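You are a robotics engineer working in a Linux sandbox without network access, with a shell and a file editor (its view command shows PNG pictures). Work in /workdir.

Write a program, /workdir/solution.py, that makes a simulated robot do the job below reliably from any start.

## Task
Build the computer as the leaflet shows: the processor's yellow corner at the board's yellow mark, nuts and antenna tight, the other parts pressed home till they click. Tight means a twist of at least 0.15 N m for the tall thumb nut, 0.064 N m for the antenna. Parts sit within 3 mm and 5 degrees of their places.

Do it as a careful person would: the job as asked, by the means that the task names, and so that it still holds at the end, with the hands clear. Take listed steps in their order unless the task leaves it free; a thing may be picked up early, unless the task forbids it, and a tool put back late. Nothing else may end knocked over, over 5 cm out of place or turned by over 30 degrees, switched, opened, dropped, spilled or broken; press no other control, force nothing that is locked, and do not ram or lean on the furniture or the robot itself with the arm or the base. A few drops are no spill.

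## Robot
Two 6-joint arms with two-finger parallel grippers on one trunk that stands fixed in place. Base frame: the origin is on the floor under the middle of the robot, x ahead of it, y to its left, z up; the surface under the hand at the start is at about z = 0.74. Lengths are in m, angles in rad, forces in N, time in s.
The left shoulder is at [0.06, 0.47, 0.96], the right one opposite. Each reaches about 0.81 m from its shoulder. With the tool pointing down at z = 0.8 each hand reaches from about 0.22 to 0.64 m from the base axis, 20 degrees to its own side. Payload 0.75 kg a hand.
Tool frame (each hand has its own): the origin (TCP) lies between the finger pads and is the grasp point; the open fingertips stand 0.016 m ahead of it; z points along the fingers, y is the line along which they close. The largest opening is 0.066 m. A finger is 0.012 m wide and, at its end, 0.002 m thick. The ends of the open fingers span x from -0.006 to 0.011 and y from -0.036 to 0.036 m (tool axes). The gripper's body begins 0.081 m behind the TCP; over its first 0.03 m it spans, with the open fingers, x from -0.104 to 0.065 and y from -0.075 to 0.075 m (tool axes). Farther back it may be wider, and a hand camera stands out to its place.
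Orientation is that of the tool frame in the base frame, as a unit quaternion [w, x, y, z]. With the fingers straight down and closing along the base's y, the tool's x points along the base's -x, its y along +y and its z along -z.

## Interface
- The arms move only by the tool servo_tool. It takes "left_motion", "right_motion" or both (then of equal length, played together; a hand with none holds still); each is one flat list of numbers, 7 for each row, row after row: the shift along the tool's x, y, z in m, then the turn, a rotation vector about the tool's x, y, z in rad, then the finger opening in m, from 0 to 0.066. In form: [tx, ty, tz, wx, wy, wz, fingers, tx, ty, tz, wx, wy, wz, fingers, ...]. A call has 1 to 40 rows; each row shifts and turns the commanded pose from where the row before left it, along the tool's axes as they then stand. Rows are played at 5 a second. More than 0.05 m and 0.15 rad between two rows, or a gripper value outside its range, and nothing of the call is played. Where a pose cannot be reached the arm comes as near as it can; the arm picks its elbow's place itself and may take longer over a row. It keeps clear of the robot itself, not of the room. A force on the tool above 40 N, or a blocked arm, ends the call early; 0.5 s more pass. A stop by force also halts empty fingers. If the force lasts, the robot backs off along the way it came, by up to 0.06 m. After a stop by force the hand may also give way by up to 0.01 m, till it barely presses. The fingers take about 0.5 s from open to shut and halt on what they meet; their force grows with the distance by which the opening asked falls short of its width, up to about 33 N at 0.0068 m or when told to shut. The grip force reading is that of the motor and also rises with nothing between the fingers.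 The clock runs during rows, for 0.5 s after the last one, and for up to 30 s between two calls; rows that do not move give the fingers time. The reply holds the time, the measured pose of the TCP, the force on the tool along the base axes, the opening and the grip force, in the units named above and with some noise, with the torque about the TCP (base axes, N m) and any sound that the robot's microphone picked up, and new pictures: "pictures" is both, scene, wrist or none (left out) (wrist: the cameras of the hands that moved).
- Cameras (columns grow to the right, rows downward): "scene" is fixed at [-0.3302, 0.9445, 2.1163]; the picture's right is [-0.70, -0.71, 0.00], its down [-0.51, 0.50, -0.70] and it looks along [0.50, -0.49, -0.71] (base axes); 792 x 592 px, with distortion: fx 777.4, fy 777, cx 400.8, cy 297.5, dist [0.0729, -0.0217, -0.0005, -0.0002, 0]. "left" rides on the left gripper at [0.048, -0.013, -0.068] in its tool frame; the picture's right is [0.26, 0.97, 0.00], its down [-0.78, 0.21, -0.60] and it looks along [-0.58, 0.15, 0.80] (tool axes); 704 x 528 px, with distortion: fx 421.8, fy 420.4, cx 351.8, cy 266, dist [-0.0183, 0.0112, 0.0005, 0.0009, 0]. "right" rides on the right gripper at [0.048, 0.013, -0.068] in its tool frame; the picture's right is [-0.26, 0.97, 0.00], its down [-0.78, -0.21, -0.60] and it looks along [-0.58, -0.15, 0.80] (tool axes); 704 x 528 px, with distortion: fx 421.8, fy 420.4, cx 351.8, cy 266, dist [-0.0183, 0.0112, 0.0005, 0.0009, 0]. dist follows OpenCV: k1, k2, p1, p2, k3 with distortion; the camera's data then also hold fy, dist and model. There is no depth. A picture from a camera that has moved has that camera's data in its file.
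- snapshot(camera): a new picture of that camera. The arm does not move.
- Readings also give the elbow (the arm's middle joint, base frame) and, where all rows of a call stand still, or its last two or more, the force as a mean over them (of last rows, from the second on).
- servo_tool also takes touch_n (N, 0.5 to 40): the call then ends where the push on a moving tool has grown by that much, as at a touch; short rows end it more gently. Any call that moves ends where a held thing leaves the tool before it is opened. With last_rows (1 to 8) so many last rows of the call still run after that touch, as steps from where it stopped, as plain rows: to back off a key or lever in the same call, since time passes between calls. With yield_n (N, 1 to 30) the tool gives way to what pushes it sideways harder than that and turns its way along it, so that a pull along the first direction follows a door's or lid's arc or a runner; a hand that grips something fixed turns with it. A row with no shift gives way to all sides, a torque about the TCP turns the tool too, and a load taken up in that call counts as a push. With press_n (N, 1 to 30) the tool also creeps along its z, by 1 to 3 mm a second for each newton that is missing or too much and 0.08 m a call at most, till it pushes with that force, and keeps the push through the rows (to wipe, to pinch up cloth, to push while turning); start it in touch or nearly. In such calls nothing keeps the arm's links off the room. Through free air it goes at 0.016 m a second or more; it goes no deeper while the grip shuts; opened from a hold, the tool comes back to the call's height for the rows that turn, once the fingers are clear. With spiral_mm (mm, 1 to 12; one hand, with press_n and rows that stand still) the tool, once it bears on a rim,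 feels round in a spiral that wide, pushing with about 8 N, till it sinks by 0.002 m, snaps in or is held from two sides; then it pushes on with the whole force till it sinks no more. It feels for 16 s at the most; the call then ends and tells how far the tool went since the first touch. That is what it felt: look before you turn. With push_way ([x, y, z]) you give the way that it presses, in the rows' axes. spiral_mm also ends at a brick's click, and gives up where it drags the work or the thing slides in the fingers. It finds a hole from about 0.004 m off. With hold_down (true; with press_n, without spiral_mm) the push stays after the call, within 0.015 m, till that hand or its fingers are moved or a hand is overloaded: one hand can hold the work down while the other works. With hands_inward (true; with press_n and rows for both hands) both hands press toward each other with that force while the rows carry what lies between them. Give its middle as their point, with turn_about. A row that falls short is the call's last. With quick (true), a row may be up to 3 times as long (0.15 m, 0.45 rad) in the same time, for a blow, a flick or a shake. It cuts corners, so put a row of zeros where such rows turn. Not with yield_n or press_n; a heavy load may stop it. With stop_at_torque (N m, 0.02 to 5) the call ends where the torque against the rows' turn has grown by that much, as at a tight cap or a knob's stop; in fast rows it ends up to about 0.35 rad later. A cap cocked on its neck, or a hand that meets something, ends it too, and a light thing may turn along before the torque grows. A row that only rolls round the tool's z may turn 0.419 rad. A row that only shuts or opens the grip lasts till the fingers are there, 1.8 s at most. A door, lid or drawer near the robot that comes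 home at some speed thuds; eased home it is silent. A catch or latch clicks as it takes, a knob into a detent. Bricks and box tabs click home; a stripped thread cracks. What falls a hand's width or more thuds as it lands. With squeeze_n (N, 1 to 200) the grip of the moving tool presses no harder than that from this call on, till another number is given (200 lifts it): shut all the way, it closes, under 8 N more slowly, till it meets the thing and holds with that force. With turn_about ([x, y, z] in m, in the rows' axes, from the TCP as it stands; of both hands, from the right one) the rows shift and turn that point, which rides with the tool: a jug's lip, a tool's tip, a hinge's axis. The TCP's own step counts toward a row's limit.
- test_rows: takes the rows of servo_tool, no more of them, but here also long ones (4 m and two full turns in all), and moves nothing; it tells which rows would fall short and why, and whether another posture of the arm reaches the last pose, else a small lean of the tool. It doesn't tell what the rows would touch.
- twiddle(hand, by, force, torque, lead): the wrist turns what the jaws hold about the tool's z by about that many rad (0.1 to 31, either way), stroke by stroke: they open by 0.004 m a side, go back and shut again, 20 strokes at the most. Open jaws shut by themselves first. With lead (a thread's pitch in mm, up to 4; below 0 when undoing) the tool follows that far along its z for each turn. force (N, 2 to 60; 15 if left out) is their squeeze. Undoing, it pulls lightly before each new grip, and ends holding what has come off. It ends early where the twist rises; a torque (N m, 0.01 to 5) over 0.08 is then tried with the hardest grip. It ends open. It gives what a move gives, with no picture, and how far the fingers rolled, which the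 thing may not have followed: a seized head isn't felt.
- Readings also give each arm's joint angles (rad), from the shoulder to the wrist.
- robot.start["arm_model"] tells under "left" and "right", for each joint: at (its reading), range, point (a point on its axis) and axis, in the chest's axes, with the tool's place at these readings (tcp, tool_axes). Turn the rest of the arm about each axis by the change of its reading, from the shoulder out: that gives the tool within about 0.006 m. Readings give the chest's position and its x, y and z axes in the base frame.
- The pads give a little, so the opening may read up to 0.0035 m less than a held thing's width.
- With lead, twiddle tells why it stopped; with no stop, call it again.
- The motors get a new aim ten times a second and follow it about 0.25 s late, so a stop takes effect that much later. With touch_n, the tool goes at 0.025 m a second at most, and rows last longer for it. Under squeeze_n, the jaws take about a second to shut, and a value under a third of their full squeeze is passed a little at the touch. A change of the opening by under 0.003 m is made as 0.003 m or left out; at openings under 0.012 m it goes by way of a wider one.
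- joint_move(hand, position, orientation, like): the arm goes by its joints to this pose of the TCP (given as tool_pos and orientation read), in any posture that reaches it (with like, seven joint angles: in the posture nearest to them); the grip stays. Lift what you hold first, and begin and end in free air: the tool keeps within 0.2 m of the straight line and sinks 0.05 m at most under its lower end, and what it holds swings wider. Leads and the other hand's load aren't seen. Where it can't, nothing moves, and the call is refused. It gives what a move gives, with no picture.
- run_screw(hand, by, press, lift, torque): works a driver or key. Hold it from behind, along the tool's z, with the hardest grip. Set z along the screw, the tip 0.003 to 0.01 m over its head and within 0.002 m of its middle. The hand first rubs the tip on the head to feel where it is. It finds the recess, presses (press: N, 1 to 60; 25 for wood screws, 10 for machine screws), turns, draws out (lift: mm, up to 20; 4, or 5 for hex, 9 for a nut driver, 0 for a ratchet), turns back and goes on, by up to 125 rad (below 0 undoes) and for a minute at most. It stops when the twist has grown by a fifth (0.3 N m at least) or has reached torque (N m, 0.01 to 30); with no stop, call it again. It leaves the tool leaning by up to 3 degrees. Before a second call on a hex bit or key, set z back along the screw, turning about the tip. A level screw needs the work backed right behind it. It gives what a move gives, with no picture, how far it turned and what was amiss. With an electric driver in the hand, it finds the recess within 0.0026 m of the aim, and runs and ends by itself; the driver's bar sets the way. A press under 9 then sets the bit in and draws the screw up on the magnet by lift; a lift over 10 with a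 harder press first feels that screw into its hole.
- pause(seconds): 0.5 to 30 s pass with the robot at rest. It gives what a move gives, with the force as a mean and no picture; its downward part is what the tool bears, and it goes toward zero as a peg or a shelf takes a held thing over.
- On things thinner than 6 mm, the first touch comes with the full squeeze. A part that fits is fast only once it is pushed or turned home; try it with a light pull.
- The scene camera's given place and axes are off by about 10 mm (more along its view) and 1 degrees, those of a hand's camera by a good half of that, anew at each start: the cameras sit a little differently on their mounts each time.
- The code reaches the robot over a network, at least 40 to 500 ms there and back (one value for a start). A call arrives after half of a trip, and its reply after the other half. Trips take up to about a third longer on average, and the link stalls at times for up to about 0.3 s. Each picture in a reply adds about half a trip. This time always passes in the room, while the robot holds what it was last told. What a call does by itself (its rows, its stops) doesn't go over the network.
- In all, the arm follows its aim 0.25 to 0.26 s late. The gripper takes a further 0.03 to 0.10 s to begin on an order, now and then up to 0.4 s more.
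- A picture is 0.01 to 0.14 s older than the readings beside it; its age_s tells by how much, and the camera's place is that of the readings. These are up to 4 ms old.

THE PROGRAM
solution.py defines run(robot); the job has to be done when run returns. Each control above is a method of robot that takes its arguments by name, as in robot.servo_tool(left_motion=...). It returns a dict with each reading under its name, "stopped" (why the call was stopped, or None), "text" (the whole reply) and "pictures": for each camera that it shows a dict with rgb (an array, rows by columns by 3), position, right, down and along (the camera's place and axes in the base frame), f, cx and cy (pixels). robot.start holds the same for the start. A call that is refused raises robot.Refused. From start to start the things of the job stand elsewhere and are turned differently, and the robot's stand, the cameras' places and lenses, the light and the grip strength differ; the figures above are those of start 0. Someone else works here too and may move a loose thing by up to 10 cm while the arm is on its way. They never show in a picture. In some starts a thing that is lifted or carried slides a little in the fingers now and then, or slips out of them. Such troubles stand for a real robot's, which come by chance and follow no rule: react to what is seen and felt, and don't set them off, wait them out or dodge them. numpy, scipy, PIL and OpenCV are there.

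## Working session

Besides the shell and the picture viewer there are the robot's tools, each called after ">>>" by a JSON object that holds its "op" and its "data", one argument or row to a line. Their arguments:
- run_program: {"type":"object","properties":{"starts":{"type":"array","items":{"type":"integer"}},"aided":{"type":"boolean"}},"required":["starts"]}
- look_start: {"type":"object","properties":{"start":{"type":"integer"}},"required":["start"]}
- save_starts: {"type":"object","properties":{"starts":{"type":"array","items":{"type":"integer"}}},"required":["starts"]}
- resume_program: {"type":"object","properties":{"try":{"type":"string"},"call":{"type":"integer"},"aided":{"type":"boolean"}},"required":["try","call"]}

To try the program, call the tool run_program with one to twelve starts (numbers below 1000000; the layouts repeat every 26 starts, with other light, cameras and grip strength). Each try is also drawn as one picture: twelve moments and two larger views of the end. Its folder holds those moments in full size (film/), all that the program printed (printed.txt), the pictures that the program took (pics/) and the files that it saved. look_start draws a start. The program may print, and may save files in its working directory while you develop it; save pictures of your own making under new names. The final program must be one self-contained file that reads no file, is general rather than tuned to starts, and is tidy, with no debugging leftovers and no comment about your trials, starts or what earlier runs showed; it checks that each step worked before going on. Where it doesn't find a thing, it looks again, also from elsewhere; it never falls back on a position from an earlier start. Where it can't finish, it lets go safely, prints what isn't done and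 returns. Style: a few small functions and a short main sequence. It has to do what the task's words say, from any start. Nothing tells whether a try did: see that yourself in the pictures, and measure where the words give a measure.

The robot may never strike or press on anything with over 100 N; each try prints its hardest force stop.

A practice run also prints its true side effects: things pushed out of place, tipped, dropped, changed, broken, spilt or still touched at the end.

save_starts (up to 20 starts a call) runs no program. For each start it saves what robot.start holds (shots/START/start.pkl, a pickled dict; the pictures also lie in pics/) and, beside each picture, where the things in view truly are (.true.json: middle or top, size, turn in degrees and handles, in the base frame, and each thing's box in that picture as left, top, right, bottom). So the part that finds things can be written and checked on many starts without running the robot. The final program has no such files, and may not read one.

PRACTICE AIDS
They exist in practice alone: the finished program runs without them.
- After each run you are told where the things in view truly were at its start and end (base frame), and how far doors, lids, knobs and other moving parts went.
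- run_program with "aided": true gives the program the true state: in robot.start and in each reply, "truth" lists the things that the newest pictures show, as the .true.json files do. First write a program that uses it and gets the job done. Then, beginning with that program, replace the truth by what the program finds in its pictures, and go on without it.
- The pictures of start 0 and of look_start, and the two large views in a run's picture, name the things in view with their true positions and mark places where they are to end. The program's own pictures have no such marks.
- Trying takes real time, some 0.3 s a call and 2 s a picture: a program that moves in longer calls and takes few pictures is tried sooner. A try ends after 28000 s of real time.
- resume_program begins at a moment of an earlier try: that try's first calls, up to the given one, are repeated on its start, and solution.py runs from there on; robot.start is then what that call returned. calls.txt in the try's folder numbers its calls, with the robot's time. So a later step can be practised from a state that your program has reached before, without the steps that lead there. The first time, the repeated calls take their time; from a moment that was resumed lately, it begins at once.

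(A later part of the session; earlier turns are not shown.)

```bash
cd /workdir && cat src/f_* src/g_* src/h_*
```

```text
# ---------------------------------------------------------------- the arms

UPPER, FORE, PALM = np.array([0.05955, 0, 0.3]), 0.3, 0.1997
LIMITS = np.array([[-2.9, -1.7, 0.52, -2.9, 0.25, -2.98], [2.9, 1.21, 2.9, 2.9, 2.14, 2.98]])
LAG = np.array([[-0.7, -26, -1.5, -1, -0.5, 0], [0.7, 5, 1.5, 1, 0.5, 0]]) * 1e-3
STIFFNESS = np.array([280, 220, 450, 23, 107, 15])
MOUNT = spread((4.5, 4.5, 8), 0.5)
OPEN, EMPTY = 0.066, 0.0005


def links(shoulder, q):
    """The tool's pose, and a point and the axis of each joint."""
    R, p, points, axes = np.eye(3), shoulder, [], []
    for axis, angle, reach in zip((Z, Y, Y, X, Y, X), q - (0, 0, np.pi / 2, 0, 0, 0), (0 * X, UPPER, FORE * X, 0 * X, 0 * X, PALM * X)):
        points.append(p)
        axes.append(R @ axis)
        R = R @ rot(axis * angle)
        p = p + R @ reach
    return pose(R @ rot(Y * np.pi / 2), p), np.array(points), np.array(axes)


def joints(shoulder, T):
    """The joint angles for a pose of the tool; those of the stretched arm where it is too far."""
    w, upper = T[:3, 3] - PALM * T[:3, 2] - shoulder, norm(UPPER)
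    bend = np.arccos(np.clip((w @ w - upper ** 2 - FORE ** 2) / (2 * upper * FORE), -1, 1))
    lean = np.arctan2(norm(w[:2]), w[2]) - np.arctan2(FORE * np.sin(bend), upper + FORE * np.cos(bend))
    waist, crook = np.arctan2(w[1], w[0]), np.arctan2(UPPER[0], UPPER[2])
    M = (rot(Z * waist) @ rot(Y * (lean + bend - np.pi / 2))).T @ T[:3, :3] @ rot(-Y * np.pi / 2)
    return np.array([waist, lean - crook, bend + crook, np.arctan2(M[1, 0], -M[2, 0]), np.arccos(np.clip(M[0, 0], -1, 1)),
                     np.arctan2(M[0, 1], M[0, 2])])


def pointing(heading, tilt=0.0):
    """A tool that points down, leaning by `tilt` toward `heading`, with its camera on the side away from there."""
    return turn(Z, heading) @ turn(Y, np.pi - tilt)


def camera_pose(picture):
    axes = np.array([picture["right"], picture["down"], picture["along"]]).T
    return pose(Rotation.from_matrix(axes).as_matrix(), picture["position"])


class Arm(Body):
    """`q` are the joint readings, `errors` what they are off by, and `lag` how far the command is ahead of them."""

    def __init__(self, world, side):
        self.stand = Body(world, side)
        self.stand.put(None, np.eye(4), spread(1.5, 0.02))
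        super().__init__(world, side, hand(OPEN))
        start, self.sign = world.robot.start, 1 if side == "left" else -1
        self.shoulder = np.add(start["chest position"], start["arm_model"][side]["point"][1])
        self.errors, self.lag, self.q, self.gap, self.grip = np.zeros(6), LAG.mean(0), None, OPEN, OPEN
        self.put(self.stand, np.eye(4), np.diag([1, 1, 1, 3.5, 2.5, 3.5]) * DEG)
        self.read(start)
        self.camera = Body(world, side)
        self.camera.put(self, inv(self.pose()) @ camera_pose(start["pictures"][side]), MOUNT)

    def read(self, reply):
        q = np.array(reply[self.name + "_joint angles"])[[0, 1, 3, 4, 5, 6]] * np.where([1, 0, 0, 1, 0, 1], -self.sign, 1)
        T = links(self.shoulder, q)[0]
        q = q + np.linalg.pinv(self.rates(q)[:3]) @ apply(inv(T), reply[self.name + "_tool_pos"])
        if self.q is not None:
            self.loosen(np.eye(6) * 0.05 * DEG * np.sqrt(np.abs(q - self.q).max()))
            self.lag = self.lag + self.q - q
        self.q, self.force = q, np.array(reply[self.name + "_ft_force"])
        if abs(reply[self.name + "_finger_gap"] - self.gap) > 0.15 * MM:
            self.gap = reply[self.name + "_finger_gap"]
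            self.shape = Shape(hand(self.gap))

    def rates(self, q):
        """The tool's twist, in its own axes, for a turn of each joint."""
        T, points, axes = links(self.shoulder, q)
        return np.c_[np.cross(axes, T[:3, 3] - points) @ T[:3, :3], axes @ T[:3, :3]].T

    def pose(self, q=None):
        return self.stand.local @ links(self.shoulder, (self.q if q is None else q) + self.errors)[0]

    def jacobian(self):
        J = adjoint(inv(self.pose()) @ self.stand.local) @ self.stand.jacobian()
        J[:, self.slots] = self.rates(self.q + self.errors)
        return J

    def correct(self, change):
        self.errors = self.errors + change

    def angles(self, T):
        return joints(self.shoulder, inv(self.stand.local) @ T) - self.errors

    def reaches(self, T, spare=0.0):
        q = self.angles(T)
        return bool(np.all((q > LIMITS[0] + spare) & (q < LIMITS[1] - spare)))

    def must_reach(self, T):
        if not self.reaches(T, -0.06):
            raise Failed("the " + self.name + " arm does not reach its aim")

    def at(self, T, distance, angle):
        step = twist_of(inv(self.pose()) @ T)
        return norm(step[:3]) < distance and norm(step[3:]) < angle

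    def play(self, path=(), rest=0, wiggle=0.0, touching=False, **options):
        """Commands the joint angles of a path one after another, then stands still for `rest` rows.

        The robot leaves out tiny changes of its aim; a wiggle of the wrist makes it take them up.
        """
        aims, q = [self.q + self.lag, *path], self.q
        if wiggle:
            aims += [aims[-1] + np.eye(6)[5] * wiggle, aims[-1]]
        poses = [links(self.shoulder, aim)[0] for aim in aims]
        steps = [twist_of(inv(a) @ b) for a, b in zip(poses, poses[1:])] + [np.zeros(6)] * rest
        for aim in aims:
            q = np.clip(q, aim - LAG[1], aim - LAG[0])
        for first in range(0, len(steps), 40):
            rows = [float(v) for step in steps[first:first + 40] for v in (*step, self.grip)]
            reply = self.world.call("servo_tool", **{self.name + "_motion": rows}, **options)
            reply["stopped"] = reply["stopped"] or "out of reach" in reply["text"]
            if reply["stopped"]:
                break
        self.lag = np.zeros(6) if reply["stopped"] else aims[-1] - (self.q if touching or not len(path) else q)
        self.world.mind_loads()
        return reply

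    def rows_to(self, stops, pace=0.04, load=0.0):
        """The commands that lead through stops (joint angles), each joint ahead by what its friction and load cost."""
        path, q, aim = [], self.q, self.q + self.lag
        for stop in stops:
            lag = np.where(np.abs(stop - q) < 0.001, np.clip(aim - q, *LAG), np.where(stop > q, LAG[1], LAG[0]))
            goal = np.clip(stop + load + lag, *LIMITS)
            poses = [links(self.shoulder, aim + (goal - aim) * k / 8)[0] for k in range(9)]
            longest = max(np.max(norm(twist_of(inv(a) @ b).reshape(2, 3), axis=1) / (pace, 0.135)) for a, b in zip(poses, poses[1:]))
            path += list(np.linspace(aim, goal, int(8 * longest) + 2)[1:])
            q, aim = stop, goal
        return path

    def line(self, target, spacing):
        T = self.pose()
        step = twist_of(inv(T) @ target)
        count = int(max(norm(step[:3]), norm(step[3:]) / 7) / spacing) + 1
        return [self.angles(moved(T, step * k / count)) for k in range(1, count + 1)]

    def glide(self, target, pace=0.012):
        """Moves the tool along a straight line."""
        if self.play(self.rows_to(self.line(target, pace), 1.5 * pace))["stopped"]:
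            raise Failed("something has stopped the " + self.name + " hand")

    def haul(self, target, spacing):
        """Takes a load along a straight line; the command runs ahead by as much as the arm has fallen behind."""
        load = np.zeros(6)
        for stop in self.line(target, spacing):
            for _ in range(4):
                if self.play(self.rows_to([stop], 0.005, load), rest=1, touching=True)["stopped"] or self.gap < EMPTY:
                    return
                load += stop - self.q
                st("haul", self)
                if self.at(self.pose(stop), 0.005, 0.06):
                    break

    def bear(self, target, force=0.0, point=(0, 0, 0), pace=3 * MM, **options):
        """Heads for a pose against whatever is in the way, pushing down on `point` (tool axes) with a further force."""
        push = -force * self.pose()[2, :3]
        load = self.rates(self.q).T @ np.r_[push, np.cross(point, push)] / STIFFNESS
        self.loosen(np.eye(6) * 0.03 * DEG)
        return self.play(self.rows_to([self.angles(target)], pace, load), rest=3, touching=True, **options)

    def feel_about(self, width):
        """Presses down and feels round for a way in. That shifts the command, which is then set back to where the arm is."""
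        reply = self.play(rest=10, press_n=9, spiral_mm=width, push_way=[float(v) for v in -self.pose()[2, :3]])
        position, orientation, like = [reply[self.name + key] for key in ("_tool_pos", "_orientation", "_joint angles")]
        self.world.call("joint_move", hand=self.name, position=position, orientation=orientation, like=like)
        self.lag = np.zeros(6)

    def steer(self, target, point=(0, 0, 0), within=0.5 * MM, slack=1.5 * MM, tries=4):
        """Brings `point` (tool axes) to its place at the target pose, level `within` and in height within `slack`."""
        self.must_reach(target)
        if not self.at(target, 0.015, 0.2):
            self.glide(target, 0.006)
        for _ in range(tries):
            T = self.pose()
            there = apply(T, point)
            weigh = np.diag(1 / np.r_[within, within, slack, [0.8 * DEG, 0.8 * DEG, 0.6 * DEG]])
            error = weigh @ np.r_[apply(target, point) - there, rotvec(target @ inv(T))]
            DEBUG_STEER(self, error / np.diag(weigh))
            if norm(error) < 1.2:
                return True
            J = weigh @ adjoint(shift(*-there) @ T) @ self.rates(self.q + self.errors)
            change = np.linalg.lstsq(J * (1, 0, 1, 1, 1, 1), error, rcond=1e-6)[0]
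            if norm(J @ change - error) > 0.7:
                change = np.linalg.lstsq(J, error, rcond=1e-6)[0]
            self.play(self.rows_to([self.q + change * (0.6 if norm(error) < 3 else 0.9)]), wiggle=0.04)
        return False

    def roll(self, angle, step=0.4, **options):
        """Turns the last joint alone to that angle."""
        aim = self.q + self.lag
        return self.play(np.linspace(aim, np.r_[aim[:5], angle], int(abs(angle - aim[5]) / step) + 2)[1:], **options)

    def fingers(self, gap, **options):
        self.grip = float(np.clip(gap, 0, OPEN))
        return self.play(rest=3, **options)


# ---------------------------------------------------------------- getting about

def outline(shape, spacing=9 * MM):
    """Points along a shape's edges, no two of them in the same small cell."""
    count = np.int32(norm(shape.edges[:, 1] - shape.edges[:, 0], axis=1) / spacing) + 2
    points = np.concatenate([np.linspace(a, b, n) for (a, b), n in zip(shape.edges, count)])
    return points[np.unique(np.round(points / (spacing / 2)), axis=0, return_index=True)[1]]


def bulk(arm, q, count=14):
    """Points on the line from the elbow by the wrist to the hand."""
    T, points, _ = links(arm.shoulder, q + arm.errors)
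    return np.r_[np.linspace(points[2], points[4], count), np.linspace(points[4], apply(T, (0, 0, -0.1)), 4)]


class Clearance:
    """Tells how much room an arm's hand, and what it holds, would have at other joint angles."""

    def __init__(self, arm, without=(), gap=None):
        self.arm, self.other = arm, arm.world.other(arm)
        self.shape = arm.whole() if gap is None else Shape(hand(gap))
        self.points = outline(self.shape)
        self.scene = arm.world.scene([*arm.family(), *without])

    def __call__(self, q):
        T = self.arm.pose(q)
        points = apply(T, self.points)
        own, other = bulk(self.arm, q), bulk(self.other, self.other.q)
        hands = np.r_[self.shape.distance(apply(inv(T), other)), self.other.shape.distance(apply(inv(self.other.pose()), own))]
        over_table = apply(inv(self.arm.world.top.pose()), points)[:, 2].min() - TABLE_Z
        least = min(over_table, norm(own[:, None] - other, axis=2).min() - 0.11, hands.min() - 0.03, 0.04)
        for shape, place in self.scene:
            mine = apply(inv(place), points)
            near = np.all((mine > shape.low - least) & (mine < shape.high + least), 1) if least > 0 else ()
            if np.any(near):
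                least = min(least, shape.distance(mine[near]).min(), self.shape.distance(apply(inv(T) @ place, shape.corners)).min())
        return least


def raised(arm, q, height, fold=0.0):
    """Joint angles with the tool at least that high, drawn toward the shoulder as far as that needs, or till the elbow is at `fold`."""
    T = arm.pose(q)
    T[2, 3] = max(T[2, 3], height)
    for _ in range(90):
        if arm.angles(T)[2] > max(fold, min(q[2] - 0.01, 0.75)):
            break
        T[:2, 3] -= 0.01 * (T[:2, 3] - PALM * T[:2, 2] - arm.shoulder[:2])
    return arm.angles(T)


def route(arm, goal, margin=0.033):
    """The lowest way to the joint angles `goal` that leaves room: the room that it has to spare, and its stops."""
    room, start = Clearance(arm), arm.q
    ends, routes = (room(start), room(goal)), []
    for fold, height in itertools.product((0, 1.9), np.r_[0, np.arange(0.86, 1.13, 0.04)]):
        stops, spare = [start, raised(arm, start, height, fold), raised(arm, goal, height, fold), goal], []
        for a, b in zip(stops, stops[1:]):
            for q in np.linspace(a, b, int(np.abs(b - a).max() / 0.06) + 2)[1:]:
                away = [norm(arm.pose(q)[:3, 3] - arm.pose(end)[:3, 3]) for end in (start, goal)]
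                spare.append(room(q) - min(margin, *(0.7 * e + 0.2 * d for e, d in zip(ends, away))))
        routes.append((min(spare), [b for a, b in zip(stops, stops[1:]) if norm(b - a) > 1e-4] or [goal]))
        if min(spare) > 0:
            break
    DEBUG_SAY(arm.name, "travel", arm.pose(goal)[:3, 3], "spare", max(r[0] for r in routes), len(routes))
    return max(routes, key=lambda route: route[0])


def travel(arm, target):
    """Goes to a pose in free air: slowly with a load at arm's length, and more slowly again if the arm is stopped on the way."""
    arm.must_reach(target)
    laden = len(arm.family()) > 1 and min(arm.q[2], arm.angles(target)[2]) < 1.3
    for pace in (0.015, 0.008, 0.005) if laden else (0.04, 0.015, 0.008):
        arm.play(arm.rows_to(route(arm, arm.angles(target))[1], pace), rest=1)
        if arm.at(target, 0.03, 0.15):
            return
    raise Failed("the " + arm.name + " arm does not get through")


def park(arm):
    place = shift(0.3, 0.46 * arm.sign, 1.02) @ pointing(0)
    if norm((place - arm.pose())[:3, 3]) > 0.03:
        travel(arm, place)
        arm.fingers(OPEN)


def viewpoint(arm, point, way, distance, roll=0.0):
    """The tool's pose that shows a point, above the fingers in the picture, from that far along the unit vector `way`."""
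    ray = arm.camera.local[:3, :3] @ (0, -0.3, 1) / norm((0, -0.3, 1))
    heading, tilt = np.arctan2(-way[1], -way[0]), np.arccos(way[2])
    R = pointing(heading, tilt)[:3, :3] @ rot(Z * roll) @ rot(np.cross(ray, Z) * np.arccos(ray[2]) / norm(ray[:2]))
    return pose(R, point + way * distance - R @ arm.camera.local[:3, 3])


def direction(heading, elevation):
    return np.array([np.cos(heading) * np.cos(elevation), np.sin(heading) * np.cos(elevation), np.sin(elevation)])


def lookouts(arm, point, distances, elevations):
    """Poses of the tool, within reach and with room round them, whose camera shows a point."""
    room, home = Clearance(arm), np.arctan2(*(arm.shoulder - point)[1::-1])
    for distance, elevation, swing, roll in itertools.product(distances, elevations, (0, 30, -30, 60, -60), (0, 80, -80)):
        T = viewpoint(arm, point, direction(home + swing * DEG, elevation * DEG), distance, roll * DEG)
        if T[0, 3] > 0.2 and arm.reaches(T, 0.12) and room(arm.angles(T)) > 0.035:
            yield T


def watch(arm, body, place, skip=0):
    """Brings an arm's camera to where it shows much of a body that will be at `place`, and of the board."""
    desk = arm.world
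    view, scene = copy.copy(desk.lenses[arm.camera]), [(body.shape, place)] + desk.scene([body, arm])

    def worth(T):
        view.T = T @ arm.camera.local
        edges = Edges(view, scene + [(arm.shape, T)], 8.0)
        return np.sqrt(abs(np.linalg.det(edges.across.T @ edges.across)))

    poses = sorted(lookouts(arm, place[:3, 3] + Z * 0.01, (0.2, 0.26, 0.32), (30, 39, 48)), key=worth, reverse=True)
    DEBUG_SAY("watch", len(poses))
    for T in np.roll(poses, -skip, 0):
        if route(arm, arm.angles(T))[0] > -0.004:
            return travel(arm, T)


# ---------------------------------------------------------------- the desk and what is on it

SLIGHT, SLID = spread((0.4, 0.2, 0.4), (0.4, 0.7, 0.4)), spread((4, 0.5, 5), (1.5, 9, 1.5))


class Failed(Exception):
    pass


class Hopeless(Exception):
    pass


class Lost(Failed):
    """A thing is not where it was thought to be."""

    def __init__(self, thing, message="I have lost the "):
        super().__init__(message + thing.name)
        self.thing = thing.guises[0]


class Thing(Body):
    """Something on the table that `arm` deals with, gripped `height` mm over its foot; it looks the same `turns` ways round."""

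    def __init__(self, desk, name, solids, arm, turns=2, height=5):
        super().__init__(desk, name, solids)
        self.arm, self.turns, self.home, self.guises = arm, turns, None, [self]
        self.height = height * MM
        self.width = np.ptp(self.section(self.height), axis=0)[:2].min()

    def section(self, height):
        """The corners of the pieces that rise above a height."""
        return np.concatenate([s.corners for s in self.shape.solids if s.corners[:, 2].max() > height])

    def root(self):
        """The rack or board that it stands in, or else itself."""
        return self.parent if isinstance(self.parent, Thing) else self

    def summit(self):
        """The height of its highest point, or of what stands in it."""
        return apply(self.pose(), self.whole().corners)[:, 2].max()

    def doubts(self):
        if self.parent is self.arm:
            slight, slid = [adjoint(inv(self.local)) @ doubt for doubt in (SLIGHT, SLID)]
            return [slight, slid, np.c_[slid, np.r_[self.pose()[2, :3] * 15 * MM, 0, 0, 0]]]
        return [planar(0.4, 0.2), planar(10, 5)] if self.parent is self.world.top else [spread(0.4, 0.7), spread(2.5, 4)]


class Part(Thing):
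    """It goes to `seat` on the board, `depth` mm into it, where it clicks, lies loose or is screwed on with `twist`."""

    def __init__(self, desk, name, solids, arm, seat, depth, height, turns=2, rack=None, rest=(0, 0, 0), twist=0.0, clicks=True):
        super().__init__(desk, name, solids, arm, turns, height)
        self.seat, self.depth = shift(*np.multiply(seat[:3], MM)) @ turn(Z, seat[3] * DEG), depth * MM
        self.twist, self.clicks, self.done = twist, clicks and not twist, False
        self.origin, self.mounts, self.leverage = None, 0, {"graphics card": 1.735, "cooler": 1.85}.get(name, 2.0)
        if rack:
            self.put(rack, shift(*np.multiply(rest[:3], MM)) @ turn(Z, rest[3] * DEG), spread(0.3, 0.4))


class Fallen(Thing):
    """Stands in for a part for as long as that lies on its side, at the pose `lie`."""

    def __init__(self, part, lie):
        super().__init__(part.world, part.name, [solid.placed(lie) for solid in part.shape.solids], part.arm, 1, 3)
        self.part, self.lie, self.guises = part, lie, part.guises
        self.guises.append(self)

    def known(self):
        return self.part.parent is self and super().known()

    def put(self, parent, local, doubt):
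        super().put(parent, local, doubt)
        self.part.put(self, self.lie, spread(0.1, 0.1))


def kit(desk):
    """The racks, and the parts in the order of the leaflet."""
    left, right = desk.arms
    racks = chip_rack, sticks, drives, plugs, cards = [
        Thing(desk, "processor stand", pedestal(), left, 1, 2), Thing(desk, "memory rack", memory_rack(), left, 1),
        Thing(desk, "drive rack", drive_rack(), right), Thing(desk, "holder", holder(), right, 1), Thing(desk, "card rack", card_rack(), right, 1)]
    parts = [Part(desk, "processor", processor(), left, (0, 0, 22.8, 0), 3, 2.3, 1, chip_rack, (0, 0, 16, 0), clicks=False),
             Part(desk, "cooler", cooler(), left, (0, 0, 29, 0), 14, 14, clicks=False),
             *[Part(desk, "thumb nut", nut(), left, (x, 0, 33, 0), 10, 27, 0, twist=0.15) for x in (STUD, -STUD)],
             Part(desk, "fan", fan(), left, (0, 0, 57, 0), 1, 4, 4)]
    for name, colour, slot_y, rack_y in (("white", WHITE, -58, -19), ("white", WHITE, 58, 57), ("red", RED, -81, -57), ("red", RED, 81, 19)):
        parts.append(Part(desk, name + " memory stick", memory(colour), left, (-2, slot_y, PCB, 0), 7, 21, 2, sticks, (0, rack_y, 5, 0)))
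    parts += [Part(desk, "drive", drive(), right, (19.9, -151.4 + 15.5 * s, 10.6, 0), 22.3, 78, 2, drives, (0, 24 * s, 4, 0)) for s in (1, -1)]
    parts += [Part(desk, "flash stick", flash(), right, (-80.1, -155, 11, 0), 12, 32, 2, plugs, (0, 30, 4, 0)),
              Part(desk, "heat sink", heat_sink(), right, (-122, -96.1, PCB, 0), 2.6, 5),
              Part(desk, "antenna", antenna(), right, (-140.1, -155, 21, 0), 7, 40, 0, plugs, (0, -30, 15, 0), twist=0.064),
              Part(desk, "graphics card", graphics_card(), right, (-90, 20, PCB, 0), 7, 42, 1, cards, (26, 0, 5, 0)),
              Part(desk, "sound card", sound_card(), right, (-150, 35, PCB, 0), 7, 32, 1, cards, (-36, 0, 5, 0))]
    for part in parts[2:4]:
        Fallen(part, shift(z=11.1 * MM) @ turn(Y, 81.3 * DEG) @ shift(z=-34.6 * MM))
    return racks, parts


class Desk(World):
    def __init__(self, robot):
        super().__init__()
        self.robot, self.arms, self.gains, self.lenses, self.clicked = robot, [], {}, {}, False
        self.top = Body(self, "table")
        self.top.put(None, np.eye(4), adjoint(on_table(0.5, 0, 0)) @ spread((0, 0, 0.7), (0.05, 0.05, 0)))
        self.trunk = Body(self, "robot", trunk())
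        self.trunk.put(None, np.eye(4), spread(0, 0))
        self.arms = self.left, self.right = Arm(self, "left"), Arm(self, "right")
        self.board = Thing(self, "board", board(), self.left, 1)
        self.racks, self.parts = kit(self)
        self.chip, self.chip_stand, self.holder = self.parts[0], self.racks[0], self.racks[3]

    def other(self, arm):
        return self.right if arm is self.left else self.left

    def call(self, name, **arguments):
        try:
            reply = getattr(self.robot, name)(**arguments)
        except self.robot.Refused as error:
            raise Failed("a move was refused: " + str(error)) from error
        for arm in self.arms:
            arm.read(reply)
        self.clicked |= any(line.startswith("heard") and ("snap" in line or "click" in line) for line in reply["text"].splitlines())
        DEBUG_CALL(self, name, arguments, reply)
        return reply

    def mind_loads(self):
        for part in self.held():
            if part.arm.gap < EMPTY:
                part.put(self.top, part.pose(), planar(8, 8))
                raise Lost(part)

    def held(self):
        return [part for part in self.parts if part.parent is part.arm]

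    def standing(self):
        return [b for b in self.bodies if b.parent is self.top and b.known()]

    def views(self, *arms):
        """New pictures of these arms' cameras."""
        reply = self.call("servo_tool", pictures="wrist", **{arm.name + "_motion": [0.0] * 6 + [arm.grip] for arm in arms})
        self.mind_loads()
        return [self.view(arm.camera, reply) for arm in arms]

    def view(self, camera, reply):
        """A camera's picture, in colours scaled so that the table shows its usual one."""
        picture = reply["pictures"][camera.name]
        view = View(picture, camera.pose(), self.gains.get(camera, 1.0), camera)
        if camera not in self.gains:
            pixels = np.stack(np.meshgrid(*[np.arange(4, n, 8) for n in view.size]), -1).reshape(-1, 2)
            x, y, _ = view.ground(pixels, 0).T
            colours = view.rgb[pixels[:, 1], pixels[:, 0]][(x > 0.2) & (x < 0.8) & (np.abs(y) < 0.65)]
            colours = colours[colours.sum(1) > 0.7 * np.percentile(colours.sum(1), 85)]
            self.gains[camera] = np.array(TABLE) / np.median(colours, 0)
            view.rgb *= np.float32(self.gains[camera])
        self.lenses[camera] = view
        return view
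```

```bash
cd /workdir && cat src/i_* src/j_*
```

```text
# ---------------------------------------------------------------- finding things

def sight(thing):
    """Fits a thing, and what it stands in, to a new picture of its arm's camera."""
    desk, root = thing.world, thing.root()
    view, = desk.views(thing.arm)
    share = desk.fit(root, view)
    if thing is not root:
        share += desk.fit(thing, view, doubts=thing.doubts()[:1 + int(share < 0.5)], least=0.55)
    if not share:
        raise Lost(root)


def apart(shape, T, other, place):
    """The gap between the footprints of two shapes; below zero where they overlap."""
    gaps = []
    for a, b, between in ((shape, other, inv(T) @ place), (other, shape, inv(place) @ T)):
        corners = apply(between, b.corners)[:, :2]
        gaps += [*(corners.min(0) - a.high[:2]), *(a.low[:2] - corners.max(0))]
    return max(gaps)


def elbow_room(thing, T, but=None):
    return min([apart(thing.shape, T, b.shape, b.pose()) for b in thing.world.standing() if b not in (thing, but)], default=1.0)


def yellow_corner(view, chip):
    """The quarter turns that bring the processor's yellow corner to where a picture shows it."""
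    quarters = [turn(Z, k * np.pi / 2) for k in range(4)]
    marks = np.array([apply(inv(view.camera.pose()) @ chip.pose() @ T, np.array([-11.5, 11.5, 6]) * MM) for T in quarters])
    DEBUG_SAY("yellow", view.sample(view.pixels(marks), 1.0) @ (1, 1, -2))
    return quarters[np.argmax(view.sample(view.pixels(marks), 1.0) @ (1, 1, -2))]


def guesses(view, thing, guises):
    """Where a thing's colours show on the table: the guise, its parent and pose, the doubt of that, and how well the colours fit."""
    desk, scene = thing.world, thing.world.scene()
    for guise in guises:
        shape, view.T = guise.whole(), view.camera.pose()
        for score, T in spot(view, shape, np.arange(0, 360 / (guise.turns or 360), 15) * DEG, scene, 4):
            shown, whole = Edges(view, [(shape, T)] + scene), Edges(view, [(shape, T)], margin=-300)
            if score > 0.5 and elbow_room(guise, T) > -0.012 and shown.count > 0.7 * whole.count:
                yield guise, desk.top, T, planar(30 if thing is desk.board else 8, 8), score


def recognise(view, thing, haunts=()):
    """Searches a picture for a thing, at its haunts and wherever its colours show, and takes the place where its edges fit best."""
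    desk, best = thing.world, 1.25
    before = after = desk.estimate()
    options = [(thing, *haunt, 0.62) for haunt in haunts] + list(guesses(view, thing, thing.guises if haunts else [thing]))
    for guise, parent, local, doubt, score in options:
        guise.put(parent, local, doubt)
        share = desk.measure(view, guise, 0.55)
        DEBUG_SAY("recognise", thing.name, guise is thing, parent.name, share, float(score), local[:2, 3], round(yaw_of(local) / DEG))
        if share >= 0.55 and share + score > best:
            guise.home = guise.pose()
            best, after = share + score, desk.estimate()
        desk.restore(before)
    desk.restore(after)
    if thing.known() and thing in (desk.chip, desk.chip_stand):
        thing.put(thing.parent, thing.local @ yellow_corner(view, desk.chip), planar(8, 8) if thing.parent is desk.top else spread(2, 3))
        desk.fit(thing, view)
        thing.home = thing.pose()


def overviews(arm, points):
    """Takes pictures of these places on the table from high up, then again from other angles, and fits what is known."""
    for distance, elevation, skip in ((0.36, 65, 0), (0.3, 55, 3), (0.3, 75, 5)):
        for x, y in points:
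            poses = list(lookouts(arm, np.array([x, y, TABLE_Z]), [distance, distance - 0.04], [elevation, elevation - 12]))
            if poses:
                travel(arm, poses[skip % len(poses)])
                view, = arm.world.views(arm)
                for thing in arm.world.standing():
                    arm.world.fit(thing, view, doubts=[planar(0.4, 0.2)], least=0.55)
                yield view


def beat(arm):
    """Places that between them take in an arm's side of the table."""
    return [(x, y * arm.sign) for x, y in ((0.45, 0.3), (0.68, 0.3), (0.58, 0.48), (0.35, 0.15))]


def find(arm, things, points, haunts=()):
    for thing in things:
        thing.put(arm.world.top, None, spread(0, 0))
    for view in overviews(arm, points):
        for thing in things:
            if not thing.known():
                recognise(view, thing, haunts)
        if all(thing.known() for thing in things):
            return
    raise Hopeless("I cannot find the " + ", ".join(thing.name for thing in things if not thing.known()))


def find_again(thing):
    """Searches round a thing's last place. A dropped part may be back where it was, or on the board; a moved rack's home moves along."""
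    desk, last, home, haunts = thing.world, thing.pose(), thing.home, []
    arm, (x, y) = desk.other(thing.arm) if len(thing.arm.family()) > 1 else thing.arm, last[:2, 3]
    if isinstance(thing, Part) and thing.origin:
        below = inv(desk.board.pose()) @ on_table(x, y, yaw_of(last), (PCB + 4) * MM)
        haunts = [(*thing.origin, spread(3, 5)), (desk.board, thing.seat, spread(3, 5))]
        haunts += [(desk.board, below, spread(8, 8))] * bool(desk.board.shape.distance(below[None, :3, 3]) < 0.015)
    find(arm, [thing], [(x, y), (x - 0.08, y + 0.05), (x + 0.06, y - 0.05), *beat(arm)], haunts)
    if not isinstance(thing, Part):
        thing.home = thing.local @ inv(last) @ home


def calibrate(arm):
    """Learns how a hand's camera sits from how it shows the fingers; starts anew where a second picture does not agree."""
    desk, mount = arm.world, arm.camera.local
    desk.fit(arm, desk.view(arm.camera, desk.robot.start))
    park(arm)
    arm.fingers(0.025)
    for least in (0.55, 0.6, 0.5, 0.35):
        if desk.fit(arm, *desk.views(arm)) > least:
            return arm.fingers(OPEN)
        arm.camera.put(arm, mount, MOUNT)
        arm.roll(arm.q[5] + 0.6, rest=1)
    raise Hopeless("the " + arm.name + " camera does not show the fingers")


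def survey(desk):
    """Learns what the joints are off by from the board, and where everything stands."""
    find(desk.left, [desk.board], [(0.55, 0.08), (0.45, 0.0), (0.65, 0.1)])
    for arm in desk.arms:
        list(itertools.islice(overviews(arm, [apply(desk.board.pose(), (-0.06, -0.03, 0))[:2]]), 3))
        things = [t for t in desk.racks + desk.parts if t.arm is arm and t.root() is t]
        find(arm, sorted(things, key=lambda thing: -thing.width), beat(arm))
        park(arm)


# ---------------------------------------------------------------- taking and moving things

TIP, PAD = np.array([3.6, 0, 17.6]) * MM, 7.6 * MM


def pinch(point, heading, lean):
    """The tool's pose with the lowest corner of its fingertips at a point."""
    return shift(*point) @ shift(z=5 * MM * abs(np.sin(lean))) @ pointing(heading, lean) @ shift(*-TIP)


def up(T, height):
    return shift(z=height) @ T


def hang(part, parent, doubt):
    part.put(parent, inv(parent.pose()) @ part.pose(), doubt)


def grips(thing, height, at_end=False):
    """The poses of the tool, in a thing's frame, that hold it across its narrow way, with their lean and the width held."""
    for heading in np.arange(0, 360, 90 if thing.turns else 30) * DEG:
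        along, across, _ = (thing.section(height) @ rot(Z * heading)).T
        across = across[along < along.min() + 0.02] if at_end else across
        if np.ptp(across) < thing.width + MM:
            point = rot(Z * heading) @ ((along.min() + 7 * MM) * at_end, (across.min() + across.max()) / 2, height)
            for lean in np.arange(-35, 66, 5) * DEG:
                on_axis = shift(z=height + PAD) @ pointing(heading, lean) @ shift(z=PAD - TIP[2])
                yield pinch(point, heading, lean) if thing.turns else on_axis, lean, np.ptp(across)


def seats(part):
    count = part.turns or 12
    return [part.seat @ turn(Z, 2 * np.pi * k / count) for k in range(count)]


def leverage(arm, T):
    """Grows with the torque that the shoulder needs to lift a load at a pose."""
    return norm(apply(T, [-PALM * Z, 0 * Z])[:, :2] - arm.shoulder[:2], axis=1) @ (2, 1)


def strain(arm, T, lift):
    """Grows as the arm nears the trunk or the ends of its joints, at a pose or over it."""
    q = np.array([arm.angles(T), arm.angles(up(T, lift))])
    spare = np.minimum(q - LIMITS[0], LIMITS[1] - q).min(0)
    if spare.min() <= 0.02:
        return np.inf
    room = arm.world.trunk.shape.distance(apply(T, arm.shape.corners)).min()
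    return np.sum(np.maximum(0, 1 - spare / 0.6) ** 2 + 0.03 / spare) + 0.05 * abs(q[0, 5]) + 25 * max(0, 0.07 - room)


def plan(part):
    """The best grip and seat with which the arm has reach and room at both ends, or None."""
    arm, board, options = part.arm, part.world.board, []
    for grip, lean, _ in grips(part, part.height):
        T = part.pose() @ grip
        cost = strain(arm, T, 0.05) + (lean ** 2 + np.arccos(np.clip(-T[2, 2], -1, 1)) ** 2) / 2
        cost += 12 * max(0, leverage(arm, T) - part.leverage + 0.06)
        if cost < np.inf and leverage(arm, T) < part.leverage and abs(T[2, 1]) < 0.42 and T[2, 2] < -0.45:
            options += [(cost + strain(arm, board.pose() @ seat @ grip, 0.05), grip, seat) for seat in seats(part)]
    room = options and Clearance(arm, [part], min(OPEN, part.width + 0.012))
    for cost, grip, seat in sorted(options, key=lambda option: option[0]):
        if cost < np.inf and min(room(arm.angles(T @ grip)) for T in (part.pose(), board.pose() @ seat)) > -2 * MM:
            return grip, seat


def reach_for(thing, grip, gap):
    """Brings the open fingers round a thing, to the pose `grip` in its frame, looking on the way."""
    arm, tip = thing.arm, apply(thing.pose() @ grip, TIP)[2]
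    rise = apply(thing.pose(), thing.shape.corners)[:, 2].max() - tip
    arm.grip = OPEN
    travel(arm, up(thing.pose() @ grip, thing.root().summit() - tip + 0.03))
    sight(thing)
    arm.grip = gap
    arm.glide(up(thing.pose() @ grip, rise + 0.008))
    sight(thing)
    arm.steer(up(thing.pose() @ grip, rise + 0.006), TIP, 1.0 * MM, 3 * MM)
    arm.glide(up(thing.pose() @ grip, 1 * MM), 0.006)
    arm.steer(thing.pose() @ grip, TIP, 0.8 * MM, 0.7 * MM, 6)
    DEBUG_SAY("at grip", show(inv(thing.pose() @ grip) @ arm.pose()))
    if not arm.at(thing.pose() @ grip, 4.5 * MM, 0.1):
        raise Failed("the fingers do not get round the " + thing.name)


def shut_on(thing, width, excess):
    """Grips a thing of that width. On a wide one the fingers first stop short, so that a miss does not sweep it away."""
    arm, least = thing.arm, width - 4.5 * MM if width > 0.015 else EMPTY
    for gap in (least - 2.5 * MM, 0):
        arm.fingers(gap)
        st("shut", thing.arm)
        if arm.gap < least:
            break
    if not least < arm.gap < width + excess:
        raise Failed("the fingers have missed the " + thing.name)


def settle(chip, grip):
    """Sets the fingertips down on the ledge round the processor's lid."""
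    arm, target = chip.arm, chip.pose() @ grip
    arm.fingers(chip.width + 2.5 * MM)
    for force in (1.5, 2.5, 3.5, 4.5):
        arm.bear(target, force, TIP)
        DEBUG_SAY("on ledge", show(inv(target) @ arm.pose()))
        if (apply(arm.pose(), TIP) - apply(target, TIP))[2] < 1 * MM:
            return
    raise Failed("a finger has landed on the processor's lid")


def pick(part, grip):
    """Takes a part and lifts it. The processor goes by its lid."""
    arm, by_lid = part.arm, part is part.world.chip
    reach_for(part, up(grip, 1.7 * MM * by_lid), opening(part.width))
    if by_lid:
        settle(part, grip)
    shut_on(part, part.width, 1.2 * MM)
    held = moved(grip, twist_of(inv(part.pose() @ grip) @ arm.pose()) * (1, 0, not by_lid, 0, 1, 0))
    part.put(arm, inv(held), adjoint(held) @ spread((1.0, 0.5, 1.0), (1, 1.5, 1)))
    low = arm.pose()
    arm.haul(up(low, 0.036), 0.013)
    if (arm.pose() - low)[2, 3] < 0.015:
        part.leverage = leverage(arm, low) - 0.03
        arm.bear(low)
        let_go(part, part.origin[0])
        raise Failed("the arm cannot lift the " + part.name + " so far out")


def skewed(grip, angle):
    point = apply(grip, TIP)
    return shift(*point) @ turn(Z, angle) @ shift(*-point) @ grip


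def opening(width, skew=0.0):
    return min(OPEN, width + 0.018 + 0.04 * abs(skew))


def way(start, goal):
    return [moved(start, twist_of(inv(start) @ goal) * k / 6) for k in range(1, 7)]


def slide(thing, goal, handle, grip, width, skew=0.0):
    """Draws a thing to a goal by a handle; fingers that come `skew` to the handle turn it as they shut."""
    arm = thing.arm
    reach_for(handle, skewed(grip, skew), opening(width, skew))
    shut_on(handle, width, 6 * MM)
    hold = inv(thing.pose()) @ handle.pose() @ grip
    arm.haul(goal @ hold, 0.02)
    arm.bear(arm.pose())
    there = arm.pose() @ inv(hold)
    thing.put(thing.world.top, on_table(*there[:2, 3], yaw_of(there)), planar(4, 3))
    arm.fingers(width + 0.014)
    arm.glide(up(arm.pose(), thing.summit() - apply(arm.pose(), TIP)[2] + 0.02))
    sight(thing)
    DEBUG_SAY("slid", thing.name, show(inv(goal) @ thing.pose()), "from home", show(inv(thing.home) @ thing.pose()))
    if norm((goal - thing.pose())[:2, 3]) > 0.02:
        raise Failed("the " + thing.name + " has not come along")


def handhold(thing, goal):
    """The best hold for sliding a light thing to a goal, on it or on the nearest card in it: handle, grip, width and skew, or None."""
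    arm, options = thing.arm, []
    handle = thing if thing.width < OPEN else thing.family()[-1]
    heights = [handle.height] * 2 + [handle.shape.high[2] - 6 * MM, 0.5 * MM] * isinstance(thing, Part)
    for rank, height in enumerate(heights):
        for grip, lean, width in grips(handle, height, rank > 0):
            there = goal @ inv(thing.pose()) @ handle.pose() @ grip
            cost = 0.3 * rank + lean ** 2 + strain(arm, there, 0.05)
            for skew in np.array([0, 10, -10, 16, -16, 25, -25]) * DEG if cost < np.inf else ():
                deeper = shift(*np.cross(grip[:3, 1], Z) * abs(skew) * width / 2) @ grip
                T = handle.pose() @ skewed(deeper, skew)
                options.append((cost + strain(arm, T, 0.05) + 6 * skew ** 2, T, there, height, deeper, width, skew))
    for cost, T, there, height, grip, width, skew in sorted(options, key=lambda option: option[0]):
        if cost < np.inf and all(map(arm.reaches, way(T, there))):
            if Clearance(arm, gap=opening(width, skew))(arm.angles(T)) > min(1.5 * MM, height - MM):
                DEBUG_SAY("move", thing.name, cost, show(grip @ turn(Y, np.pi)), skew / DEG, show(inv(thing.home) @ goal))
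                return handle, grip, width, skew


def astray(thing, T):
    """How far a pose is from a thing's home; 1 is as far as it may be left."""
    return norm([norm((T - thing.home)[:2, 3]) / 0.045, wrap(yaw_of(T) - yaw_of(thing.home)) / (26 * DEG)], 8)


def slides(thing, goal, but=None):
    """Tells whether a thing gets to a goal without meeting others."""
    least = min(0.008, elbow_room(thing, thing.pose(), but) - 0.002)
    return all(elbow_room(thing, T, but) > least for T in way(thing.pose(), goal))


def places(thing, xs, ys, angles):
    """Poses round a thing's home, the nearest first."""
    goals = [shift(x, y) @ thing.home @ turn(Z, angle * DEG) for x, y, angle in itertools.product(xs, ys, angles)]
    return sorted(goals, key=lambda T: astray(thing, T))


def bring_near(part):
    """Slides a part, or its rack, to where the arm can take it; with its last part a rack goes back as far as it can."""
    root = part.root()

    def within_reach(T, spare):
        here, found = root.local, True
        for slack in (-5 * DEG, 5 * DEG):
            root.local = shift(spare) @ T @ turn(Z, slack)
            found = found and plan(part)
        root.local = here
        return found

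    last = root in part.world.racks and root is not part.world.holder and root.family()[1:] == [part]
    if root is part.world.board or plan(part) and not (last and astray(root, root.pose()) > 1):
        return
    for spare in (0.035, 0.012) if root is part else [0.012]:
        for goal in places(root, np.arange(0, -0.13, -0.02), np.array([0, 0.03, 0.06]) * part.arm.sign, range(-60, 61, 6)):
            hold = slides(root, goal) and within_reach(goal, spare) and handhold(root, goal)
            if hold:
                return slide(root, goal, *hold)


def handy(desk, T):
    """Tells whether the hands can point straight down at the seats of a board that lies at T."""
    return all(part.arm.angles(up(T @ part.seat, 0.085) @ pointing(0))[2] > 0.72 for part in desk.parts if part.twist or part.name == "heat sink")


def draw_board(desk):
    """Pulls the board near by the rib of its long card slot, along the way for which the holder has to yield least."""
    board, holder, options = desk.board, desk.holder, []
    if handy(desk, shift(-0.012) @ board.pose()):
        return
    asides = [holder.pose()] + [T for T in places(holder, (0, -0.015, 0.015), np.arange(0, -0.15, -0.004), (0, 12, -12)) if slides(holder, T)]
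    for y, angle in itertools.product((0, 0.01, 0.02, 0.03), (0, -5, -10, -14)):
        for goal in (shift(x, y) @ board.pose() @ turn(Z, angle * DEG) for x in np.arange(0, -0.3, -0.01)):
            if handy(desk, goal):
                break
        path = way(board.pose(), goal)
        aside = next((T for T in asides if all(apart(board.shape, B, holder.shape, T) > 0.006 for B in path[::-1])), asides[0])
        cost = max(astray(holder, aside), 0.7) + 2 * y - 0.015 * angle + 3 * max(0, 0.4 - goal[0, 3])
        options.append((cost + 9 * (not slides(board, goal, holder)), goal, aside))
    cost, goal, aside = min(options, key=lambda option: option[0])
    if norm((aside - holder.pose())[:3, 3]) > 0.005:
        hold = handhold(holder, aside)
        if not hold:
            raise Lost(holder, "I cannot get hold of the ")
        slide(holder, aside, *hold)
        park(desk.right)
    slide(board, goal, board, pinch((-0.09, -0.021, (PCB + 1.5) * MM), -np.pi / 2, 0.5), 0.009)
```

```bash
cd /workdir && cat src/k_* src/l_*
```

```text
# ---------------------------------------------------------------- putting parts in

PITCH, FRICTION = 1 * MM, 0.06


def over(part, height):
    """The tool's pose with the part that far over its seat."""
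    return up(part.world.board.pose() @ part.seat, height) @ inv(part.local)


def offset(part):
    return inv(part.world.board.pose() @ part.seat) @ part.pose()


def inspect(part):
    """Looks at a part and the board with both hands' cameras; gives the part's height over its seat."""
    desk = part.world
    before = offset(part)
    views = desk.views(*[arm for arm in (desk.other(part.arm), part.arm) if arm is part.arm or norm((arm.pose() - part.pose())[:3, 3]) < 0.3])
    if not desk.fit(desk.board, *views):
        raise Lost(desk.board)
    share = desk.fit(part, *views)
    DEBUG_SEEN(part, part.seat, before, share)
    if not share:
        raise Failed("I have lost sight of the " + part.name)
    return offset(part)[2, 3]


def askew(part):
    return norm(offset(part)[:2, 3]) > 3 * MM or offset(part)[2, 2] < np.cos(7 * DEG)


def inside(part):
    """Tells whether a part that was set down has gone below the rim of its seat."""
    height, aside = inspect(part), norm(offset(part)[:2, 3])
    if part.depth > 4 * MM:
        return height < part.depth - 1.5 * MM and not askew(part)
    return height < part.depth - 1.2 * MM and not askew(part) or part.clicks and aside < 0.8 * MM or part.world.clicked


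def enter(part, attempt):
    """Lines the held part up with its seat and lowers it in; where it lands on the rim, feels for the way in."""
    arm, foot = part.arm, part.local[:3, 3]
    arm.glide(over(part, part.depth + 0.004), 0.006)
    for height in (2.5 * MM, 1.5 * MM):
        inspect(part)
        arm.steer(over(part, part.depth + height), foot, 0.35 * MM, 0.8 * MM)
    arm.bear(over(part, max(0, part.depth - 5 * MM)), 3, foot)
    if inside(part):
        return True
    if norm(offset(part)[:2, 3]) > 2 * MM or part is part.world.chip or not attempt and not part.clicks:
        return False
    arm.feel_about(2 + attempt / 3)
    return inside(part)


def press(part):
    """Pushes a part down its seat, and harder and harder till it clicks; tells whether it is home."""
    arm, foot = part.arm, part.local[:3, 3]
    for _ in range(6):
        if offset(part)[2, 3] > 7 * MM:
            arm.bear(over(part, offset(part)[2, 3] - 5 * MM), 4, foot)
            inspect(part)
    if offset(part)[2, 3] > 8.5 * MM:
        return False
    for force in (5, 11, 17, 22, 27, 32) if part.clicks else [5]:
        if not part.world.clicked:
            arm.bear(over(part, 0), force, foot)
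            st("press %d" % force, arm)
    return part.world.clicked if part.clicks else inspect(part) < 1.5 * MM


def regrip(part):
    """Opens, winds the wrist back and grips a screwed part again, round its axis."""
    arm, top = part.arm, part.pose() @ shift(z=part.height + TIP[2]) @ pointing(0)

    def centre(within):
        arm.steer(top @ turn(Z, yaw_of(inv(top) @ arm.pose())) @ shift(-MM), TIP * Z, within, 1.6 * within)

    arm.bear(arm.pose())
    arm.fingers(part.width + 0.01)
    centre(2.5 * MM)
    arm.roll(-2.7, rest=1)
    centre(0.6 * MM)
    arm.fingers(0)


def tighten(part):
    """Turns on in small steps; tells whether the wrist felt more than the twist that is needed."""
    arm, felt = part.arm, [0.0, 0.0]
    while len(felt) < 12 and sorted(felt)[-2] < 1.2 * part.twist + FRICTION and arm.gap > part.width - 3 * MM:
        reply = arm.roll(arm.q[5] + arm.lag[5] + 0.45 * part.twist, rest=3, touching=True)
        felt.append(-links(arm.shoulder, arm.q)[0][:3, 2] @ reply[arm.name + "_torque"])
    DEBUG_SAY("twists", np.round(felt, 2), arm.gap)
    return sorted(felt)[-2] > part.twist + FRICTION


def screw(part):
    """Runs a part down its thread, stroke by stroke and slowly toward the end, until the wrist feels the twist that it needs."""
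    arm, height, stalled, limit = part.arm, offset(part)[2, 3], False, max(0.7 * part.twist, 0.07)
    park(arm.world.other(arm))
    for _ in range(20):
        part.put(arm.world.board, up(part.seat, height), spread(0.5, 0.5))
        regrip(part)
        start, reply = arm.q[5], arm.roll(2.7, 0.145 if stalled or height < 2 * MM else 0.4, stop_at_torque=limit, rest=1)
        height = max(0.0, height - (arm.q[5] - start) / (2 * np.pi) * PITCH)
        DEBUG_SAY("stroke", arm.q[5] - start, height, arm.gap, true_of(arm.world, part)[:1])
        tight = reply["stopped"] and stalled and arm.q[5] - start < 2 and (limit > part.twist or tighten(part))
        if arm.gap < part.width - 4 * MM:
            raise Failed("the fingers have slipped off the " + part.name)
        if tight:
            return part.put(arm.world.board, part.seat, spread(0.5, 0.5))
        stalled = bool(reply["stopped"])
    raise Failed("the " + part.name + " does not get tight")


def let_go(part, onto):
    arm = part.arm
    arm.bear(arm.pose())
    hang(part, onto, spread(0.7, 1))
    arm.fingers(min(OPEN, part.width + 0.012))
    arm.glide(up(arm.pose(), part.summit() - apply(arm.pose(), TIP)[2] + 0.02))


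def put_back(part):
    """Sets a held part down where it came from."""
    arm, desk, (parent, local) = part.arm, part.world, part.origin
    travel(arm, up(parent.pose() @ local @ inv(part.local), 0.04))
    if parent is not desk.top:
        desk.fit(parent, *desk.views(arm))
    place = parent.pose() @ local @ inv(part.local)
    arm.steer(up(place, 0.025), part.local[:3, 3])
    arm.bear(place, 2, part.local[:3, 3])
    if (arm.pose() - place)[2, 3] > 4 * MM:
        arm.feel_about(3)
    let_go(part, parent)


def mount(part):
    """Carries the held part to its seat and, with the other hand's camera watching, puts it in."""
    arm, desk = part.arm, part.world
    part.mounts += 1
    travel(arm, over(part, part.depth + 0.032))
    watch(desk.other(arm), part, up(desk.board.pose() @ part.seat, part.depth), 5 * (part.mounts - 1))
    inspect(part)
    desk.clicked = False
    if not any(enter(part, attempt) and (part.twist or press(part)) for attempt in range(5)):
        raise Failed("the " + part.name + " does not go in")


def check(part):
    """Looks whether a part has stayed in its seat after the fingers let go."""
    part.done = False
    if inspect(part) > 2.6 * MM or askew(part):
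        raise Failed("the " + part.name + " does not sit right")
    part.done = True


# ---------------------------------------------------------------- the job

def fetch(part):
    """Takes a part up; one that is already on its thread is only reached for."""
    bring_near(part)
    found = plan(part)
    if not found:
        raise Lost(part.root(), "I cannot reach the ")
    grip, part.seat = found
    DEBUG_SAY("plan", show(grip @ turn(Y, np.pi)), yaw_of(part.seat) / DEG, *[part.arm.angles(T @ grip).round(2) for T in (part.pose(), part.world.board.pose() @ part.seat)])
    if part.twist and part.parent is part.world.board:
        return reach_for(part, grip, opening(part.width))
    part.origin = part.parent, part.local
    pick(part, grip)
    DEBUG_KEEP(part.world, "picked", part)


def install(part):
    """Takes a part to its seat and fastens it; if it has twice failed to go in, it is put back and gripped anew."""
    if not part.done:
        park(part.world.other(part.arm))
        if part.parent is part.arm and part.mounts == 2:
            put_back(part)
        if part.parent is not part.arm:
            fetch(part)
        if part.parent is part.arm:
            mount(part)
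        if part.twist:
            screw(part)
        part.done = True
        let_go(part, part.world.board)
    if not part.twist:
        check(part)
    DEBUG_KEEP(part.world, "placed", part)


def withdraw(arm):
    """Stops pushing, opens an empty hand and lifts the hand a little."""
    arm.bear(arm.pose())
    if len(arm.family()) == 1 and arm.gap > EMPTY:
        arm.fingers(min(OPEN, arm.gap + 0.014))
    arm.play(arm.rows_to([raised(arm, arm.q, min(arm.pose()[2, 3] + 0.05, 1.0))], 0.008))


def persist(desk, step, *arguments):
    """Does a step; after a mishap, gets the hands clear, looks again and starts the step anew."""
    mishap = None
    for _ in range(6):
        try:
            for arm in desk.arms if mishap else ():
                withdraw(arm)
            if isinstance(mishap, Lost):
                find_again(mishap.thing)
            return step(*arguments)
        except Failed as error:
            DEBUG_TELL("mishap", error)
            DEBUG_KEEP(desk, "mishap")
            mishap = error
    raise mishap


def hands_off(desk):
    """Sets a part that is still held down where it came from, and takes the hands out of the way."""
    for arm in desk.arms:
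        withdraw(arm)
    for part in desk.held():
        park(desk.other(part.arm))
        put_back(part)
    for arm in desk.arms:
        park(arm)


def build(desk):
    for part in desk.parts:
        DEBUG_SAY("=====", part.name)
        persist(desk, install, part)


def run(robot):
    desk = Desk(robot)
    try:
        for arm in desk.arms:
            persist(desk, calibrate, arm)
        persist(desk, survey, desk)
        DEBUG_KEEP(desk, "surveyed")
        persist(desk, draw_board, desk)
        DEBUG_KEEP(desk, "drawn")
        build(desk)
    except (Failed, Hopeless) as error:
        tell("Stopped:", error)
    try:
        persist(desk, hands_off, desk)
    except (Failed, Hopeless) as error:
        tell("The hands are not clear:", error)
    left = [part.name for part in desk.parts if not part.done]
    tell("Not done: " + ", ".join(left) if left else "The computer is built.")
```

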